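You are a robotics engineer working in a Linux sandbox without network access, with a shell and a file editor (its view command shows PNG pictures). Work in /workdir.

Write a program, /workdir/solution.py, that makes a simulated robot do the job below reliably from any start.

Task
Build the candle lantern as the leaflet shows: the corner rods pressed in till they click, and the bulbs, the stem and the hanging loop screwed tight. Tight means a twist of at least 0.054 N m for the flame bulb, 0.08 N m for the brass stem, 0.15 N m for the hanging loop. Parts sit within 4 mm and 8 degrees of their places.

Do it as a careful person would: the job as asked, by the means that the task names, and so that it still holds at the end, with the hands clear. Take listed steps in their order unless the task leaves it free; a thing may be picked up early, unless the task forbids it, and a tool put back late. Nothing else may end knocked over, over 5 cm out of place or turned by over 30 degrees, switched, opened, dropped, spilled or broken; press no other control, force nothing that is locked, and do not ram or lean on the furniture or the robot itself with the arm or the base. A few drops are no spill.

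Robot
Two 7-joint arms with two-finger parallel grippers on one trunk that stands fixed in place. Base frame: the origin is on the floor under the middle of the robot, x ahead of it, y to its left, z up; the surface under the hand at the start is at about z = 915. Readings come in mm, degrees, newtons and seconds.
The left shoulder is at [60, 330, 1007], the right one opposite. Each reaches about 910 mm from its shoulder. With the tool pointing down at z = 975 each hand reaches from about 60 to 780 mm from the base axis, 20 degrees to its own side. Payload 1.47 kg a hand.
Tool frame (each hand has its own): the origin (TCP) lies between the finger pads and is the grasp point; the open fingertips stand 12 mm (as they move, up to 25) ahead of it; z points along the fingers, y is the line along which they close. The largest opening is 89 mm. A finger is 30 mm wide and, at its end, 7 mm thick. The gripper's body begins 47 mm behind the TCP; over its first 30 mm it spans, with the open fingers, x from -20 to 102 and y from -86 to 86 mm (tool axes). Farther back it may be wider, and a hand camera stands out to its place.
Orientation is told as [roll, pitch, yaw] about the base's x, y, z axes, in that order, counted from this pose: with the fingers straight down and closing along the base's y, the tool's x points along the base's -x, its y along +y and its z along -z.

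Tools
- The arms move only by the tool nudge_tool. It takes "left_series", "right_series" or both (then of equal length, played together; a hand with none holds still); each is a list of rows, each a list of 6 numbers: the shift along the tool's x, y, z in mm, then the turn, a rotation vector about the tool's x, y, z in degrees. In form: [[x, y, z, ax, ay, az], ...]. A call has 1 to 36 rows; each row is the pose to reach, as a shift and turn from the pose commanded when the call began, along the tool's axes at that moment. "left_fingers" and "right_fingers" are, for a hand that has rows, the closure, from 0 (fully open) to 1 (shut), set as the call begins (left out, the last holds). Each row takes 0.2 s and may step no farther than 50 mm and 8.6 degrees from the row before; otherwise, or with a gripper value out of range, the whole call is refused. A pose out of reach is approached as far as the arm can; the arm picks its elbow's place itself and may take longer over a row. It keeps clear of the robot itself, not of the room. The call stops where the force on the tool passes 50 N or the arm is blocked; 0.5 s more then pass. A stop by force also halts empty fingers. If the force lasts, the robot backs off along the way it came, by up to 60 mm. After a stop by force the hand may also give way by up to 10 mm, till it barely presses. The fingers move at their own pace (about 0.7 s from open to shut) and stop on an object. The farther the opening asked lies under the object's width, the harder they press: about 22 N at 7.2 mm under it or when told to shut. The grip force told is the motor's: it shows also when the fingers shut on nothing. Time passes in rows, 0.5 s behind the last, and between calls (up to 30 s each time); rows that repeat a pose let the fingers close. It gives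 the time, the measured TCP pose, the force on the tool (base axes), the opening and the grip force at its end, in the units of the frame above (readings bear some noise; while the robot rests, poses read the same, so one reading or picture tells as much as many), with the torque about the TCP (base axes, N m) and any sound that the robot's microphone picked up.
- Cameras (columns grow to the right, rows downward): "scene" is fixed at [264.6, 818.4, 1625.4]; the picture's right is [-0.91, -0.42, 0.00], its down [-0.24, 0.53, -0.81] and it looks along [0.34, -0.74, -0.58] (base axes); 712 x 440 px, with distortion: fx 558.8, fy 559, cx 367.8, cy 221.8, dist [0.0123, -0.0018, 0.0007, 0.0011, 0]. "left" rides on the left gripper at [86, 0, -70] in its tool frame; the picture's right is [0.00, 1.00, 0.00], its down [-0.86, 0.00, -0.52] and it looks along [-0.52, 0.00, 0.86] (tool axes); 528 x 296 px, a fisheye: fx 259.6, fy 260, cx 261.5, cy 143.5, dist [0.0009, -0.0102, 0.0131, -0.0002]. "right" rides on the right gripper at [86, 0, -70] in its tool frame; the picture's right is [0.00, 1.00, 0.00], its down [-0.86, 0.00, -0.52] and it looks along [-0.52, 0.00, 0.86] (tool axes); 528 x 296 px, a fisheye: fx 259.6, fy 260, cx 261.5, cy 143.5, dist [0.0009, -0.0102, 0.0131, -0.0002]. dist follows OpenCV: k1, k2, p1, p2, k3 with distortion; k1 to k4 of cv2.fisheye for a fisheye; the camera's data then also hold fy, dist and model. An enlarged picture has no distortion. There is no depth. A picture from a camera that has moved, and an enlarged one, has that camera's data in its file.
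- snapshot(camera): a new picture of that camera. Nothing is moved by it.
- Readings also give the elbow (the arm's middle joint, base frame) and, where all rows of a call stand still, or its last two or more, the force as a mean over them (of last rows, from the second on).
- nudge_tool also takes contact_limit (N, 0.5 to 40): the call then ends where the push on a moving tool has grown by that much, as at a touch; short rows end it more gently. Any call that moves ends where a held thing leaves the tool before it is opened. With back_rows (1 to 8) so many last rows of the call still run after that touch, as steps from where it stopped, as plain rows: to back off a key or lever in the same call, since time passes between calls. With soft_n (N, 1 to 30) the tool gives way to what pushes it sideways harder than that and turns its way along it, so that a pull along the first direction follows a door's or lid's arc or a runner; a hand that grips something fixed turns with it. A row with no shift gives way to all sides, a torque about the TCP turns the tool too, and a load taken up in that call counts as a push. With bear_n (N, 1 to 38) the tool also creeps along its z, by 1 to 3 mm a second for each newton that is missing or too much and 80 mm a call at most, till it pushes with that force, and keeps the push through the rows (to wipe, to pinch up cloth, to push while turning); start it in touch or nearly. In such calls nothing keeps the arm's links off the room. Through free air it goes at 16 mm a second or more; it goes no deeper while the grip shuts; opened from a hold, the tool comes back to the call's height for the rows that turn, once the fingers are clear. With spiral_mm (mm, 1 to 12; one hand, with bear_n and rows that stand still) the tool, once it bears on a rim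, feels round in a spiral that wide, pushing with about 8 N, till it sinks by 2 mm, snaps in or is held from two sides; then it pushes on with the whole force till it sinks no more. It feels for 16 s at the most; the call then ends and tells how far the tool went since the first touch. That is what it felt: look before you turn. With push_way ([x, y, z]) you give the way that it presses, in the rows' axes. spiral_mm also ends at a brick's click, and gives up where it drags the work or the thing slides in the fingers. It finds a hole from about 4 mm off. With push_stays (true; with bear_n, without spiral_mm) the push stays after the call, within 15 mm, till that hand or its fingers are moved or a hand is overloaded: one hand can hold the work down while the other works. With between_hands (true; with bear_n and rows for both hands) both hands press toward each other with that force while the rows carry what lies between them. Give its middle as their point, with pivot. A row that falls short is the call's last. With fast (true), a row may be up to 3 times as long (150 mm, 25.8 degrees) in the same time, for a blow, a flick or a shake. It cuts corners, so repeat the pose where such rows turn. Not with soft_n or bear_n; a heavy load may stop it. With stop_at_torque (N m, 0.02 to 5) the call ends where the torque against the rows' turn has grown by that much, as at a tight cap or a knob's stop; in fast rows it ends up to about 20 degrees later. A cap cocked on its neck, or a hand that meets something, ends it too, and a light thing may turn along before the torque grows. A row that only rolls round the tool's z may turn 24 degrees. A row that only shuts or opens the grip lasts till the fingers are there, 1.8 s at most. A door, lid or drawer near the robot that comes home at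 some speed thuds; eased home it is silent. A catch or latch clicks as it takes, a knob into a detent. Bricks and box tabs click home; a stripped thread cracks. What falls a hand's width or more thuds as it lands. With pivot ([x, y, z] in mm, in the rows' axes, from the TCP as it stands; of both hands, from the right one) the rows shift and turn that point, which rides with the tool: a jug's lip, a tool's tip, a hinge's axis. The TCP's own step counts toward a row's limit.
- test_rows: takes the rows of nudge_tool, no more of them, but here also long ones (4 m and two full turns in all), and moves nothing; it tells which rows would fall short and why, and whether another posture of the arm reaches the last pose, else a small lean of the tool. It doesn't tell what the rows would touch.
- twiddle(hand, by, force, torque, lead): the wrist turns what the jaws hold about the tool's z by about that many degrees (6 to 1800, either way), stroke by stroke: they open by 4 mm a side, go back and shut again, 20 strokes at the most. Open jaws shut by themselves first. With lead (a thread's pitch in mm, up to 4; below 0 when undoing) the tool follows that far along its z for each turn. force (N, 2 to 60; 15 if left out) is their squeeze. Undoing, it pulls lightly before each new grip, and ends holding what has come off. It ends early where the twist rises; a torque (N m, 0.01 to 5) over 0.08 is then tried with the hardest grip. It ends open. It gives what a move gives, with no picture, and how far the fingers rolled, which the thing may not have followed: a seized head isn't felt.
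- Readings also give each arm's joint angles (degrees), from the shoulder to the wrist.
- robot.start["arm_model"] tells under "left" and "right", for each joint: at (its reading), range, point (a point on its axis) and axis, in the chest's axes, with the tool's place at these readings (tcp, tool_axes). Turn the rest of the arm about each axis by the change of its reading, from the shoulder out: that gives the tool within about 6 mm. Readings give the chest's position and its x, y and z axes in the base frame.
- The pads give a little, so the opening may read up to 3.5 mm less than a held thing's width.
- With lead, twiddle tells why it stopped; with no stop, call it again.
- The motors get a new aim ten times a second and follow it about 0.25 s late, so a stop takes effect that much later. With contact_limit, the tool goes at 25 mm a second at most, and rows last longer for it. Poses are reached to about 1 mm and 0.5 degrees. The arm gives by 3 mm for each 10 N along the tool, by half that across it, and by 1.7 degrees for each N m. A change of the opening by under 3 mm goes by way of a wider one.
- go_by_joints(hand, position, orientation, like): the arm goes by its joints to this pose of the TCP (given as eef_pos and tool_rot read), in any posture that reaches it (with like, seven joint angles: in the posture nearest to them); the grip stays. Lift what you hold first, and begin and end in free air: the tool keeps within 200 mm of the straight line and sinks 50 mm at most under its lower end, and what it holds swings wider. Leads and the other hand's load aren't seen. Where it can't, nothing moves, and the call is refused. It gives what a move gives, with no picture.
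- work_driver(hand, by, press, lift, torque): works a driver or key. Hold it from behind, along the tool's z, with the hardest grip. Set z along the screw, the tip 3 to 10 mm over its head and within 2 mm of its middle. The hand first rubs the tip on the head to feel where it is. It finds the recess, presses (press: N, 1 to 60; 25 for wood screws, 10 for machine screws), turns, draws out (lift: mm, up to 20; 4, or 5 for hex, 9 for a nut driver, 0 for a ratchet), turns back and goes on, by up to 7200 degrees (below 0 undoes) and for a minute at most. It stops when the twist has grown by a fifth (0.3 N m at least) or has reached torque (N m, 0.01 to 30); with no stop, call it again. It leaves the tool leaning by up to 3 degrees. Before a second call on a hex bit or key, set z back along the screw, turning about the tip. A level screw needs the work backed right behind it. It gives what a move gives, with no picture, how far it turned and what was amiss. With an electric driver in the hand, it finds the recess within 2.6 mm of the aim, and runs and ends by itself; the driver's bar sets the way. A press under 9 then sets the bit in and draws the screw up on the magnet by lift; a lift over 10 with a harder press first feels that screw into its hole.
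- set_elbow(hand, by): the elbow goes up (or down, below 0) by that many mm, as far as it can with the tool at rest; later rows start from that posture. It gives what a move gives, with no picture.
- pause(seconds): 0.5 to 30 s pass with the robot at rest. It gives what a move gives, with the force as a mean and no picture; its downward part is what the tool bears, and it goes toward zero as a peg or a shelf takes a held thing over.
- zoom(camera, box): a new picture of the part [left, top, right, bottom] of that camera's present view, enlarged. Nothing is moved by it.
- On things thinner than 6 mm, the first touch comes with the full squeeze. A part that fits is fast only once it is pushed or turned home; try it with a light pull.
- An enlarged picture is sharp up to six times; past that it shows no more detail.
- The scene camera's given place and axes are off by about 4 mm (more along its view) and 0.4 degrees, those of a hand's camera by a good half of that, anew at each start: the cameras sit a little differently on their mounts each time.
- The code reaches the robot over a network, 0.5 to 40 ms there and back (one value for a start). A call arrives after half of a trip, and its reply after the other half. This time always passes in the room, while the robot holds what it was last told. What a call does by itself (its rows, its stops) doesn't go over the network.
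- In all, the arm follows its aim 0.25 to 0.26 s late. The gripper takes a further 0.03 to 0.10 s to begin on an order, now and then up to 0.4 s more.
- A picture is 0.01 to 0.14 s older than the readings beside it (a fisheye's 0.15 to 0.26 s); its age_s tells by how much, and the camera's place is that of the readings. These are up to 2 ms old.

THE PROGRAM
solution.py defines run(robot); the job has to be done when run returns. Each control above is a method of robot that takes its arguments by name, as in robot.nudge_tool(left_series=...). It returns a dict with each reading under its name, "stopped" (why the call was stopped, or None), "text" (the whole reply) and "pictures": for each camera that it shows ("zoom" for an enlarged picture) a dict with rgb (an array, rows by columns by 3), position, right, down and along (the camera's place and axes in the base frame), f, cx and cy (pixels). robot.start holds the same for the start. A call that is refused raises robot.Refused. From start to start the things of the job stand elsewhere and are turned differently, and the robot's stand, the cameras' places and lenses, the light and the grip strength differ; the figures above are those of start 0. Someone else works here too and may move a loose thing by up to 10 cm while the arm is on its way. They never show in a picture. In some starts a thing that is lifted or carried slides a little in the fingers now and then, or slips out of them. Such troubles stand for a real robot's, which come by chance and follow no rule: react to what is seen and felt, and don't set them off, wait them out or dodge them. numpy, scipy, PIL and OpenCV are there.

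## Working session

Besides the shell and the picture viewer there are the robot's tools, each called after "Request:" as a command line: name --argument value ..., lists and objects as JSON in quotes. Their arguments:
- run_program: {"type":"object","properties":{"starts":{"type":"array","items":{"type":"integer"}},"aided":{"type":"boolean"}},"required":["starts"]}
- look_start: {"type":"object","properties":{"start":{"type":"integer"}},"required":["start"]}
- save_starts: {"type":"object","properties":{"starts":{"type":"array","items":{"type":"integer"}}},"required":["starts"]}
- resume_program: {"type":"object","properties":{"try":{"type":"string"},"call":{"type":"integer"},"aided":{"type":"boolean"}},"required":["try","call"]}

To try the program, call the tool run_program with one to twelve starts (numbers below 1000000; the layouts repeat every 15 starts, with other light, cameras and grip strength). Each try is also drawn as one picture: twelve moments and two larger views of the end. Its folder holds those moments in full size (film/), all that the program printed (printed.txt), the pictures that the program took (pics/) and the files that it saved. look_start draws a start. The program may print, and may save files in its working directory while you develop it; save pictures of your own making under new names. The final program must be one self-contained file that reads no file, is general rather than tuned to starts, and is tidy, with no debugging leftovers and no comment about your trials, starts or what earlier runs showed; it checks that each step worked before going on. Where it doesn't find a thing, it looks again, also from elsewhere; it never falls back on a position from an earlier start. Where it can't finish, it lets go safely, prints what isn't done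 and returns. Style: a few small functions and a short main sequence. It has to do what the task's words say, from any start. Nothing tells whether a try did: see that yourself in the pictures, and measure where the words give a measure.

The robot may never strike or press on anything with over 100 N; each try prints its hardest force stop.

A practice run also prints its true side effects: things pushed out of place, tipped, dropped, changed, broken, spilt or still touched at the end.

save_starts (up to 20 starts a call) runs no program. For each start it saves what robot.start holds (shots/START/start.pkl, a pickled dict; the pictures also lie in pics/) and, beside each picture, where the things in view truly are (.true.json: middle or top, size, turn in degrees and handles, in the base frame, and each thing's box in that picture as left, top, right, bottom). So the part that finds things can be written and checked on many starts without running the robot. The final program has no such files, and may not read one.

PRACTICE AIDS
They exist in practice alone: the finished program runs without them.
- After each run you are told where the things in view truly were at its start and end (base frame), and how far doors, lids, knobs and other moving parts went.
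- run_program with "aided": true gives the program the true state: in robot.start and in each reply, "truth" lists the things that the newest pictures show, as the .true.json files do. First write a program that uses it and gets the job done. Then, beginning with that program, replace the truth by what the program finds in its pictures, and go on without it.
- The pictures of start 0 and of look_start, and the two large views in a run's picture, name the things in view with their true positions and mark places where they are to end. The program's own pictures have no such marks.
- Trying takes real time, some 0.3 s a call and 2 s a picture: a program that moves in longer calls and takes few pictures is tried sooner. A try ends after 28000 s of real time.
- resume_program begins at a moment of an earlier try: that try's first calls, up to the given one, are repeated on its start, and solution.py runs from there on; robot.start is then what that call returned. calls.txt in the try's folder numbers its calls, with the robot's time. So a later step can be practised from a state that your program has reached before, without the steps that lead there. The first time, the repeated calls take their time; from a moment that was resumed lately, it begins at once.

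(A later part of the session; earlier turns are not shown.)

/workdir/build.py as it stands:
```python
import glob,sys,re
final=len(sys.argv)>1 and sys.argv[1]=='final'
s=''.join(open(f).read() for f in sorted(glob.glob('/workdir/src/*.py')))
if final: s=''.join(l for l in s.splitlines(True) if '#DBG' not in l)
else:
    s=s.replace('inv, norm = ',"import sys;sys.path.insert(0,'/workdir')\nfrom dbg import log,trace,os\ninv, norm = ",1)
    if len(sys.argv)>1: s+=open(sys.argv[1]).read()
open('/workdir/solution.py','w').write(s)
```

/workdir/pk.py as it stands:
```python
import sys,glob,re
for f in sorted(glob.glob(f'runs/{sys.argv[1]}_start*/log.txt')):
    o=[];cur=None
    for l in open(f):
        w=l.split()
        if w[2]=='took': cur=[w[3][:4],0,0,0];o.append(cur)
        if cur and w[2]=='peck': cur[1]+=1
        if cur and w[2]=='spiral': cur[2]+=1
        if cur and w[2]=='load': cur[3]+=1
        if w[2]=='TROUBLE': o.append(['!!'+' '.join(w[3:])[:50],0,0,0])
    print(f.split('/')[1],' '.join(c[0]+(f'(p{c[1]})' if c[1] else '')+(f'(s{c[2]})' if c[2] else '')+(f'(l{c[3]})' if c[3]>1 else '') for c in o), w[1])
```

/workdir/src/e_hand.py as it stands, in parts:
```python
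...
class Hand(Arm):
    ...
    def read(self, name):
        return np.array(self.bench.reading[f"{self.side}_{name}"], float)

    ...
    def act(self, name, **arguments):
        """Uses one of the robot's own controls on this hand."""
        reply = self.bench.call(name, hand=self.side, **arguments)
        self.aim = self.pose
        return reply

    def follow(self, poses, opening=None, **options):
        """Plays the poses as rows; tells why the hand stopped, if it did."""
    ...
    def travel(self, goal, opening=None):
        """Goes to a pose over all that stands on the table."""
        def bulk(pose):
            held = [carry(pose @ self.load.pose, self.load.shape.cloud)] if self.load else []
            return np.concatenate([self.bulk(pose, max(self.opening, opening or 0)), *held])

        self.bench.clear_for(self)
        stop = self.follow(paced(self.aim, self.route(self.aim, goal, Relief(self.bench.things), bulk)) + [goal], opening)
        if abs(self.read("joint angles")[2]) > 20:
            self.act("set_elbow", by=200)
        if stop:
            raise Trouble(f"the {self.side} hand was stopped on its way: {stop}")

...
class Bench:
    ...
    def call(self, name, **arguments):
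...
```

```bash
cd /workdir && for r in runs/025_start6[1-8] runs/024_start5[4-6]; do echo $r $(stat -c %y $r/solution.py | cut -c12-19) $(stat -c %y $r/log.txt | cut -c12-19) $(stat -c %y $r/film.png | cut -c12-19); done; ls -l --time-style=full-iso runs/025_start61/o*.jpg | awk '{print substr($7,1,8),$9}' | sed 's/runs.*\///' | awk 'NR%4==1' | tr '\n' ' '
python3 - <<'E'
def sub(f,a,b):
    s=open(f).read();assert s.count(a)==1,(f,a,s.count(a));open(f,'w').write(s.replace(a,b))
sub('/workdir/src/e_hand.py','''bulk)) + [goal], opening)
        if abs(self.read("joint angles")[2]) > 20:
            self.act("set_elbow", by=200)
''','''bulk)) + [goal] * 2, opening)
        if abs(self.read("joint angles")[2]) > 20:
            self.bench.call("set_elbow", hand=self.side, by=200)
            self.follow([self.aim] * 2)
''')
E
```

```text
runs/025_start61 06:56:04 07:19:11 00:00:00
runs/025_start62 06:56:03 07:19:14 00:00:00
runs/025_start63 06:56:54 07:23:17 00:00:00
runs/025_start64 06:56:04 07:19:17 00:00:00
runs/025_start65 06:56:54 07:20:14 00:00:00
runs/025_start66 06:56:52 07:24:59 00:00:00
runs/025_start67 06:56:04 07:21:07 00:00:00
runs/025_start68 06:56:53 07:23:05 00:00:00
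runs/024_start54 05:17:12 06:33:55 00:00:00
runs/024_start55 05:16:29 06:15:53 00:00:00
runs/024_start56 05:16:27 06:32:05 00:00:00
07:03:16 o047_locate.jpg 07:04:45 o077_locate.jpg 07:05:19 o092_locate.jpg 07:06:01 o110_locate.jpg 07:06:44 o126_locate.jpg 07:07:24 o141_locate.jpg 07:08:02 o158_locate.jpg 07:08:49 o176_locate.jpg 07:09:23 o191_host.jpg 07:11:45 o213_check.jpg 07:14:32 o232_load.jpg 07:17:23 o259_host.jpg 07:19:11 o272_host.jpg 
```

```bash
cd /workdir && python3 build.py && python3 mock.py 025_start62 | cut -c1-100
```

```text
The lantern is built.
== 62 40 s
loop 31 right 0 0; set down loop <350.0,-250.0,-3.9 y53.7 l0.0> [0 0.1 0.5]; spacer 28.5 left 345 12
```

Request:
run_program --starts '[69,70,71,72,73,74,78,81]'

```text
start 69: the program ran to its end; ended at 1330 s after 660 calls; force stops 0; side effects: none; picture: runs/026_start69/film.png
truly, at the start (base frame, mm): lantern base middle [579.0, -24.0, 951.0], turned -102.0 degrees; brass spacer middle [662.0, 141.0, 926.0], turned -27.0 degrees; candle arm cross middle [666.0, 260.0, 945.0], turned -75.0 degrees; candle sleeve middle [350.0, -245.0, 937.0], turned 68.0 degrees; candle sleeve middle [551.0, -327.0, 937.0], turned -145.0 degrees; candle sleeve middle [430.0, -110.0, 937.0], turned -114.0 degrees; candle sleeve middle [342.0, -400.0, 937.0], turned 151.0 degrees; arched top frame middle [451.0, 268.0, 945.0], turned -151.0 degrees; brass rosette middle [358.0, -84.0, 919.0], turned -165.0 degrees; flame bulb middle [742.0, 39.0, 944.0], turned 72.0 degrees; corner rod middle [688.0, -165.0, 1004.0], turned 169.0 degrees; flame bulb middle [495.0, -362.0, 944.0], turned 28.0 degrees; corner rod middle [678.0, -214.0, 1004.0], turned 169.0 degrees; flame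 bulb middle [497.0, 122.0, 944.0], turned 25.0 degrees; corner rod middle [669.0, -264.0, 1004.0], turned 169.0 degrees; flame bulb middle [562.0, -238.0, 944.0], turned -63.0 degrees
truly, at the end (base frame, mm): lantern base middle [479.0, -25.0, 951.0], turned -119.0 degrees; brass spacer middle [479.0, -26.0, 935.0], turned -97.0 degrees; candle arm cross middle [479.0, -25.0, 976.0], turned 152.0 degrees; candle sleeve middle [439.0, -3.0, 983.0], turned 98.0 degrees; candle sleeve middle [502.0, 15.0, 983.0], turned -134.0 degrees; candle sleeve middle [457.0, -66.0, 983.0], turned -145.0 degrees; candle sleeve middle [519.0, -47.0, 983.0], turned -162.0 degrees; arched top frame middle [479.0, -25.0, 1111.0], turned 151.0 degrees; brass rosette middle [479.0, -25.0, 1145.0], turned -171.0 degrees; flame bulb middle [439.0, -4.0, 1024.0], turned -136.0 degrees; corner rod middle [389.0, -50.0, 1012.0], turned -165.0 degrees; flame bulb middle [458.0, -66.0, 1024.0], turned 167.0 degrees; corner rod middle [569.0, 0.0, 1012.0], turned 167.0 degrees; flame bulb middle [501.0, 15.0, 1024.0], turned -173.0 degrees; corner rod middle [504.0, -115.0, 1012.0], turned 150.0 degrees; flame bulb middle [520.0, -47.0, 1024.0], turned 86.0 degrees
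The loop was felt to go into its place, but could not be seen there.
Trying again: the loop did not come tight.
Trying again: the loop did not come tight.
Trying again: the loop did not come tight.
Trying again: the loop did not come tight.
Trying again: the loop did not come tight.
Gave up: the loop did not come tight. Not done: loop.

start 70: the program ran to its end; ended at 1242 s after 596 calls; force stops 0; side effects: none; picture: runs/026_start70/film.png
truly, at the start (base frame, mm): lantern base middle [625.0, 37.0, 951.0], turned -73.0 degrees; brass spacer middle [533.0, 184.0, 926.0], turned 138.0 degrees; candle arm cross middle [712.0, 309.0, 945.0], turned 5.0 degrees; candle sleeve middle [790.0, -2.0, 937.0], turned -108.0 degrees; candle sleeve middle [540.0, -129.0, 937.0], turned -50.0 degrees; candle sleeve middle [493.0, -363.0, 937.0], turned -31.0 degrees; candle sleeve middle [454.0, -44.0, 937.0], turned -156.0 degrees; arched top frame middle [530.0, 344.0, 945.0], turned -159.0 degrees; brass rosette middle [768.0, 63.0, 919.0], turned -142.0 degrees; flame bulb middle [473.0, 53.0, 944.0], turned 64.0 degrees; corner rod middle [622.0, -157.0, 1004.0], turned -176.0 degrees; flame bulb middle [809.0, -131.0, 944.0], turned 58.0 degrees; corner rod middle [625.0, -207.0, 1004.0], turned -176.0 degrees; flame bulb middle [550.0, -288.0, 944.0], turned 155.0 degrees; corner rod middle [628.0, -257.0, 1004.0], turned -176.0 degrees; flame bulb middle [382.0, 43.0, 944.0], turned 8.0 degrees
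truly, at the end (base frame, mm): lantern base middle [389.0, 151.0, 951.0], turned -92.0 degrees; brass spacer middle [390.0, 151.0, 935.0], turned 66.0 degrees; candle arm cross middle [389.0, 150.0, 976.0], turned -1.0 degrees; candle sleeve middle [389.0, 196.0, 983.0], turned -93.0 degrees; candle sleeve middle [387.0, 104.0, 983.0], turned -9.0 degrees; candle sleeve middle [435.0, 149.0, 983.0], turned 26.0 degrees; candle sleeve middle [343.0, 151.0, 983.0], turned -140.0 degrees; arched top frame middle [390.0, 151.0, 1111.0], turned 178.0 degrees; brass rosette middle [390.0, 151.0, 1145.0], turned -101.0 degrees; flame bulb middle [388.0, 104.0, 1024.0], turned -86.0 degrees; corner rod middle [321.0, 87.0, 1012.0], turned -122.0 degrees; flame bulb middle [390.0, 196.0, 1024.0], turned -105.0 degrees; corner rod middle [453.0, 82.0, 1012.0], turned 167.0 degrees; flame bulb middle [343.0, 151.0, 1024.0], turned -102.0 degrees; corner rod middle [326.0, 219.0, 1012.0], turned 179.0 degrees; flame bulb middle [435.0, 149.0, 1024.0], turned -171.0 degrees
Trying again: the fingers did not close on the sleeve.
The lantern is built.

start 71: the program ran to its end; ended at 1220 s after 604 calls; force stops 0; side effects: none; picture: runs/026_start71/film.png
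truly, at the start (base frame, mm): lantern base middle [455.0, 135.0, 951.0], turned 80.0 degrees; brass spacer middle [671.0, 159.0, 926.0], turned -173.0 degrees; candle arm cross middle [661.0, 357.0, 945.0], turned -2.0 degrees; candle sleeve middle [347.0, 4.0, 937.0], turned 71.0 degrees; candle sleeve middle [499.0, 6.0, 937.0], turned 12.0 degrees; candle sleeve middle [578.0, 102.0, 937.0], turned 97.0 degrees; candle sleeve middle [475.0, -255.0, 937.0], turned 162.0 degrees; arched top frame middle [471.0, 398.0, 945.0], turned 165.0 degrees; brass rosette middle [744.0, 128.0, 919.0], turned -133.0 degrees; flame bulb middle [326.0, -89.0, 944.0], turned -9.0 degrees; corner rod middle [658.0, -15.0, 1004.0], turned 162.0 degrees; flame bulb middle [682.0, 212.0, 944.0], turned 170.0 degrees; corner rod middle [642.0, -62.0, 1004.0], turned 162.0 degrees; flame bulb middle [332.0, -205.0, 944.0], turned 58.0 degrees; corner rod middle [627.0, -110.0, 1004.0], turned 162.0 degrees; flame bulb middle [514.0, -91.0, 944.0], turned 177.0 degrees
truly, at the end (base frame, mm): lantern base middle [456.0, 135.0, 951.0], turned 80.0 degrees; brass spacer middle [457.0, 135.0, 935.0], turned -21.0 degrees; candle arm cross middle [455.0, 135.0, 976.0], turned -9.0 degrees; candle sleeve middle [410.0, 141.0, 983.0], turned 100.0 degrees; candle sleeve middle [500.0, 128.0, 983.0], turned 26.0 degrees; candle sleeve middle [462.0, 180.0, 983.0], turned 99.0 degrees; candle sleeve middle [447.0, 89.0, 983.0], turned -151.0 degrees; arched top frame middle [456.0, 135.0, 1111.0], turned 170.0 degrees; brass rosette middle [456.0, 135.0, 1145.0], turned 150.0 degrees; flame bulb middle [410.0, 142.0, 1024.0], turned -135.0 degrees; corner rod middle [532.0, 189.0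, 1012.0], turned -175.0 degrees; flame bulb middle [448.0, 89.0, 1024.0], turned -89.0 degrees; corner rod middle [402.0, 211.0, 1012.0], turned 172.0 degrees; flame bulb middle [501.0, 128.0, 1024.0], turned -72.0 degrees; corner rod middle [379.0, 81.0, 1012.0], turned 174.0 degrees; flame bulb middle [462.0, 180.0, 1024.0], turned 60.0 degrees
The lantern is built.

start 72: the program ran to its end; ended at 1206 s after 582 calls; force stops 0; side effects: none; picture: runs/026_start72/film.png
truly, at the start (base frame, mm): lantern base middle [514.0, 94.0, 951.0], turned -102.0 degrees; brass spacer middle [603.0, 231.0, 926.0], turned -118.0 degrees; candle arm cross middle [659.0, 379.0, 945.0], turned 70.0 degrees; candle sleeve middle [355.0, -264.0, 937.0], turned 145.0 degrees; candle sleeve middle [344.0, 144.0, 937.0], turned 84.0 degrees; candle sleeve middle [732.0, 88.0, 937.0], turned 10.0 degrees; candle sleeve middle [518.0, -258.0, 937.0], turned 84.0 degrees; arched top frame middle [405.0, 339.0, 945.0], turned -163.0 degrees; brass rosette middle [539.0, 229.0, 919.0], turned 166.0 degrees; flame bulb middle [513.0, -323.0, 944.0], turned -161.0 degrees; corner rod middle [626.0, -44.0, 1004.0], turned 179.0 degrees; flame bulb middle [333.0, -35.0, 944.0], turned 141.0 degrees; corner rod middle [625.0, -93.0, 1004.0], turned 179.0 degrees; flame bulb middle [521.0, -181.0, 944.0], turned 66.0 degrees; corner rod middle [623.0, -143.0, 1004.0], turned 179.0 degrees; flame bulb middle [512.0, -127.0, 944.0], turned 67.0 degrees
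truly, at the end (base frame, mm): lantern base middle [514.0, 94.0, 951.0], turned -102.0 degrees; brass spacer middle [515.0, 94.0, 935.0], turned 147.0 degrees; candle arm cross middle [515.0, 94.0, 976.0], turned 77.0 degrees; candle sleeve middle [504.0, 50.0, 983.0], turned 165.0 degrees; candle sleeve middle [470.0, 105.0, 983.0], turned 66.0 degrees; candle sleeve middle [525.0, 139.0, 983.0], turned 7.0 degrees; candle sleeve middle [559.0, 84.0, 983.0], turned 152.0 degrees; arched top frame middle [515.0, 94.0, 1111.0], turned 168.0 degrees; brass rosette middle [515.0, 94.0, 1145.0], turned 154.0 degrees; flame bulb middle [525.0, 139.0, 1024.0], turned 4.0 degrees; corner rod middle [593.0, 145.0, 1012.0], turned -155.0 degrees; flame bulb middle [504.0, 50.0, 1024.0], turned 7.0 degrees; corner rod middle [464.0, 173.0, 1012.0], turned -178.0 degrees; flame bulb middle [559.0, 84.0, 1024.0], turned -126.0 degrees; corner rod middle [565.0, 16.0, 1012.0], turned 152.0 degrees; flame bulb middle [470.0, 105.0, 1024.0], turned -83.0 degrees
The lantern is built.

start 73: the program ran to its end; ended at 1298 s after 672 calls; force stops 0; side effects: none; picture: runs/026_start73/film.png
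truly, at the start (base frame, mm): lantern base middle [521.0, 26.0, 951.0], turned -91.0 degrees; brass spacer middle [360.0, 22.0, 926.0], turned -153.0 degrees; candle arm cross middle [617.0, 262.0, 945.0], turned -131.0 degrees; candle sleeve middle [515.0, -142.0, 937.0], turned -89.0 degrees; candle sleeve middle [451.0, -352.0, 937.0], turned 160.0 degrees; candle sleeve middle [749.0, -125.0, 937.0], turned -35.0 degrees; candle sleeve middle [521.0, -360.0, 937.0], turned 125.0 degrees; arched top frame middle [421.0, 209.0, 945.0], turned 84.0 degrees; brass rosette middle [667.0, 9.0, 919.0], turned -40.0 degrees; flame bulb middle [546.0, -184.0, 944.0], turned 109.0 degrees; corner rod middle [635.0, -108.0, 1004.0], turned 180.0 degrees; flame bulb middle [335.0, -219.0, 944.0], turned 49.0 degrees; corner rod middle [635.0, -158.0, 1004.0], turned 180.0 degrees; flame bulb middle [502.0, -260.0, 944.0], turned 171.0 degrees; corner rod middle [635.0, -208.0, 1004.0], turned 180.0 degrees; flame bulb middle [799.0, -123.0, 944.0], turned -173.0 degrees
truly, at the end (base frame, mm): lantern base middle [485.0, 35.0, 951.0], turned -91.0 degrees; brass spacer middle [486.0, 35.0, 935.0], turned -128.0 degrees; candle arm cross middle [484.0, 35.0, 976.0], turned -93.0 degrees; candle sleeve middle [531.0, 33.0, 983.0], turned -14.0 degrees; candle sleeve middle [439.0, 37.0, 983.0], turned -110.0 degrees; candle sleeve middle [482.0, -12.0, 983.0], turned 6.0 degrees; candle sleeve middle [486.0, 81.0, 983.0], turned 177.0 degrees; arched top frame middle [485.0, 34.0, 1111.0], turned 89.0 degrees; brass rosette middle [485.0, 34.0, 1145.0], turned 19.0 degrees; flame bulb middle [486.0, 81.0, 1024.0], turned -129.0 degrees; corner rod middle [552.0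, 100.0, 1012.0], turned -149.0 degrees; flame bulb middle [530.0, 33.0, 1024.0], turned -88.0 degrees; corner rod middle [420.0, 102.0, 1012.0], turned 169.0 degrees; flame bulb middle [438.0, 37.0, 1024.0], turned 111.0 degrees; corner rod middle [417.0, -30.0, 1012.0], turned 163.0 degrees; flame bulb middle [482.0, -11.0, 1024.0], turned 32.0 degrees
Trying again: the bulb is not where it was.
The lantern is built.

start 74: the program ran to its end; ended at 1290 s after 677 calls; force stops 0; side effects: none; picture: runs/026_start74/film.png
truly, at the start (base frame, mm): lantern base middle [550.0, 71.0, 951.0], turned -92.0 degrees; brass spacer middle [711.0, 120.0, 926.0], turned 63.0 degrees; candle arm cross middle [676.0, 231.0, 945.0], turned 83.0 degrees; candle sleeve middle [385.0, 17.0, 937.0], turned 176.0 degrees; candle sleeve middle [671.0, 54.0, 937.0], turned -48.0 degrees; candle sleeve middle [424.0, -72.0, 937.0], turned 62.0 degrees; candle sleeve middle [543.0, -252.0, 937.0], turned -174.0 degrees; arched top frame middle [416.0, 332.0, 945.0], turned -148.0 degrees; brass rosette middle [325.0, -145.0, 919.0], turned -152.0 degrees; flame bulb middle [572.0, -138.0, 944.0], turned -71.0 degrees; corner rod middle [645.0, -119.0, 1004.0], turned 179.0 degrees; flame bulb middle [726.0, -148.0, 944.0], turned -40.0 degrees; corner rod middle [644.0, -169.0, 1004.0], turned 179.0 degrees; flame bulb middle [521.0, -193.0, 944.0], turned -31.0 degrees; corner rod middle [643.0, -219.0, 1004.0], turned 179.0 degrees; flame bulb middle [433.0, 142.0, 944.0], turned 17.0 degrees
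truly, at the end (base frame, mm): lantern base middle [486.0, 34.0, 951.0], turned -91.0 degrees; brass spacer middle [486.0, 33.0, 935.0], turned -15.0 degrees; candle arm cross middle [486.0, 34.0, 976.0], turned 89.0 degrees; candle sleeve middle [487.0, 80.0, 983.0], turned 152.0 degrees; candle sleeve middle [485.0, -12.0, 983.0], turned -53.0 degrees; candle sleeve middle [531.0, 33.0, 983.0], turned 100.0 degrees; candle sleeve middle [440.0, 35.0, 983.0], turned 167.0 degrees; arched top frame middle [485.0, 34.0, 1111.0], turned 179.0 degrees; brass rosette middle [486.0, 34.0, 1145.0], turned -126.0 degrees; flame bulb middle [532.0, 33.0, 1024.0], turned -2.0 degrees; corner rod middle [553.0, 99.0, 1012.0], turned -151.0 degrees; flame bulb middle [485.0, -12.0, 1024.0], turned -162.0 degrees; corner rod middle [421.0, 102.0, 1012.0], turned 176.0 degrees; flame bulb middle [487.0, 80.0, 1024.0], turned -117.0 degrees; corner rod middle [418.0, -30.0, 1012.0], turned 162.0 degrees; flame bulb middle [440.0, 35.0, 1024.0], turned 157.0 degrees
The lantern is built.

start 78: the program ran to its end; ended at 797 s after 419 calls; force stops 0; side effects: none; picture: runs/026_start78/film.png
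truly, at the start (base frame, mm): lantern base middle [654.0, -26.0, 951.0], turned 67.0 degrees; brass spacer middle [506.0, 0.0, 926.0], turned 11.0 degrees; candle arm cross middle [664.0, 307.0, 945.0], turned -131.0 degrees; candle sleeve middle [698.0, -260.0, 937.0], turned -114.0 degrees; candle sleeve middle [403.0, -69.0, 937.0], turned -74.0 degrees; candle sleeve middle [520.0, -183.0, 937.0], turned 13.0 degrees; candle sleeve middle [331.0, -244.0, 937.0], turned -7.0 degrees; arched top frame middle [455.0, 290.0, 945.0], turned -99.0 degrees; brass rosette middle [518.0, -83.0, 919.0], turned 173.0 degrees; flame bulb middle [336.0, -364.0, 926.0], turned -79.0 degrees; corner rod middle [592.0, -205.0, 1004.0], turned 180.0 degrees; flame bulb middle [513.0, -264.0, 944.0], turned 168.0 degrees; corner rod middle [592.0, -255.0, 1004.0], turned 180.0 degrees; flame bulb middle [501.0, -369.0, 944.0], turned -60.0 degrees; corner rod middle [592.0, -305.0, 1004.0], turned 180.0 degrees; flame bulb middle [368.0, -162.0, 944.0], turned -81.0 degrees
truly, at the end (base frame, mm): lantern base middle [429.0, 75.0, 951.0], turned 32.0 degrees; brass spacer middle [430.0, 76.0, 935.0], turned 26.0 degrees; candle arm cross middle [429.0, 74.0, 976.0], turned -151.0 degrees; candle sleeve middle [452.0, 34.0, 983.0], turned -55.0 degrees; candle sleeve middle [407.0, 114.0, 983.0], turned -65.0 degrees; candle sleeve middle [470.0, 96.0, 983.0], turned 38.0 degrees; candle sleeve middle [389.0, 52.0, 983.0], turned 25.0 degrees; arched top frame middle [455.0, 290.0, 945.0], turned -99.0 degrees; brass rosette middle [518.0, -83.0, 919.0], turned 173.0 degrees; flame bulb middle [389.0, 52.0, 1024.0], turned 54.0 degrees; corner rod middle [592.0, -205.0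, 1004.0], turned 180.0 degrees; flame bulb middle [202.0, -110.0, 57.0], turned -126.0 degrees; corner rod middle [592.0, -255.0, 1004.0], turned 180.0 degrees; flame bulb middle [451.0, 34.0, 1024.0], turned 29.0 degrees; corner rod middle [592.0, -305.0, 1004.0], turned 180.0 degrees; flame bulb middle [470.0, 96.0, 1024.0], turned 116.0 degrees
Trying again: the bulb did not come tight.
Trying again: the bulb did not come tight.
Trying again: the bulb did not come tight.
Trying again: the bulb did not come tight.
Trying again: the bulb did not come tight.
Gave up: the bulb did not come tight. Not done: bulb, rod, rod, rod, rod, stem, top frame, rosette, loop.

start 81: the program ran to its end; ended at 1317 s after 663 calls; force stops 0; side effects: none; picture: runs/026_start81/film.png
truly, at the start (base frame, mm): lantern base middle [542.0, 40.0, 951.0], turned -89.0 degrees; brass spacer middle [693.0, -36.0, 926.0], turned 93.0 degrees; candle arm cross middle [631.0, 358.0, 945.0], turned 170.0 degrees; candle sleeve middle [582.0, -79.0, 937.0], turned 35.0 degrees; candle sleeve middle [753.0, -11.0, 937.0], turned -5.0 degrees; candle sleeve middle [509.0, -197.0, 937.0], turned 96.0 degrees; candle sleeve middle [583.0, -204.0, 937.0], turned -136.0 degrees; arched top frame middle [436.0, 288.0, 945.0], turned 167.0 degrees; brass rosette middle [397.0, 156.0, 919.0], turned 178.0 degrees; flame bulb middle [478.0, 184.0, 926.0], turned 97.0 degrees; corner rod middle [651.0, -151.0, 1004.0], turned -179.0 degrees; flame bulb middle [296.0, 62.0, 944.0], turned -144.0 degrees; corner rod middle [652.0, -201.0, 1004.0], turned -179.0 degrees; flame bulb middle [535.0, -88.0, 944.0], turned 179.0 degrees; corner rod middle [652.0, -251.0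, 1004.0], turned -179.0 degrees; flame bulb middle [582.0, -289.0, 944.0], turned -143.0 degrees
truly, at the end (base frame, mm): lantern base middle [485.0, 35.0, 951.0], turned -89.0 degrees; brass spacer middle [485.0, 35.0, 935.0], turned 69.0 degrees; candle arm cross middle [485.0, 34.0, 976.0], turned -179.0 degrees; candle sleeve middle [484.0, 80.0, 983.0], turned 54.0 degrees; candle sleeve middle [531.0, 36.0, 983.0], turned 0.0 degrees; candle sleeve middle [439.0, 33.0, 983.0], turned 127.0 degrees; candle sleeve middle [486.0, -11.0, 983.0], turned 107.0 degrees; arched top frame middle [485.0, 35.0, 1111.0], turned -179.0 degrees; brass rosette middle [485.0, 35.0, 1145.0], turned -143.0 degrees; flame bulb middle [484.0, 80.0, 1024.0], turned -129.0 degrees; corner rod middle [550.0, 102.0, 1012.0], turned -132.0 degrees; flame bulb middle [439.0, 34.0, 1024.0], turned 80.0 degrees; corner rod middle [418.0, 99.0, 1012.0], turned 166.0 degrees; flame bulb middle [531.0, 35.0, 1024.0], turned 20.0 degrees; corner rod middle [420.0, -33.0, 1012.0], turned 163.0 degrees; flame bulb middle [485.0, -12.0, 1024.0], turned -136.0 degrees
The lantern is built.
```

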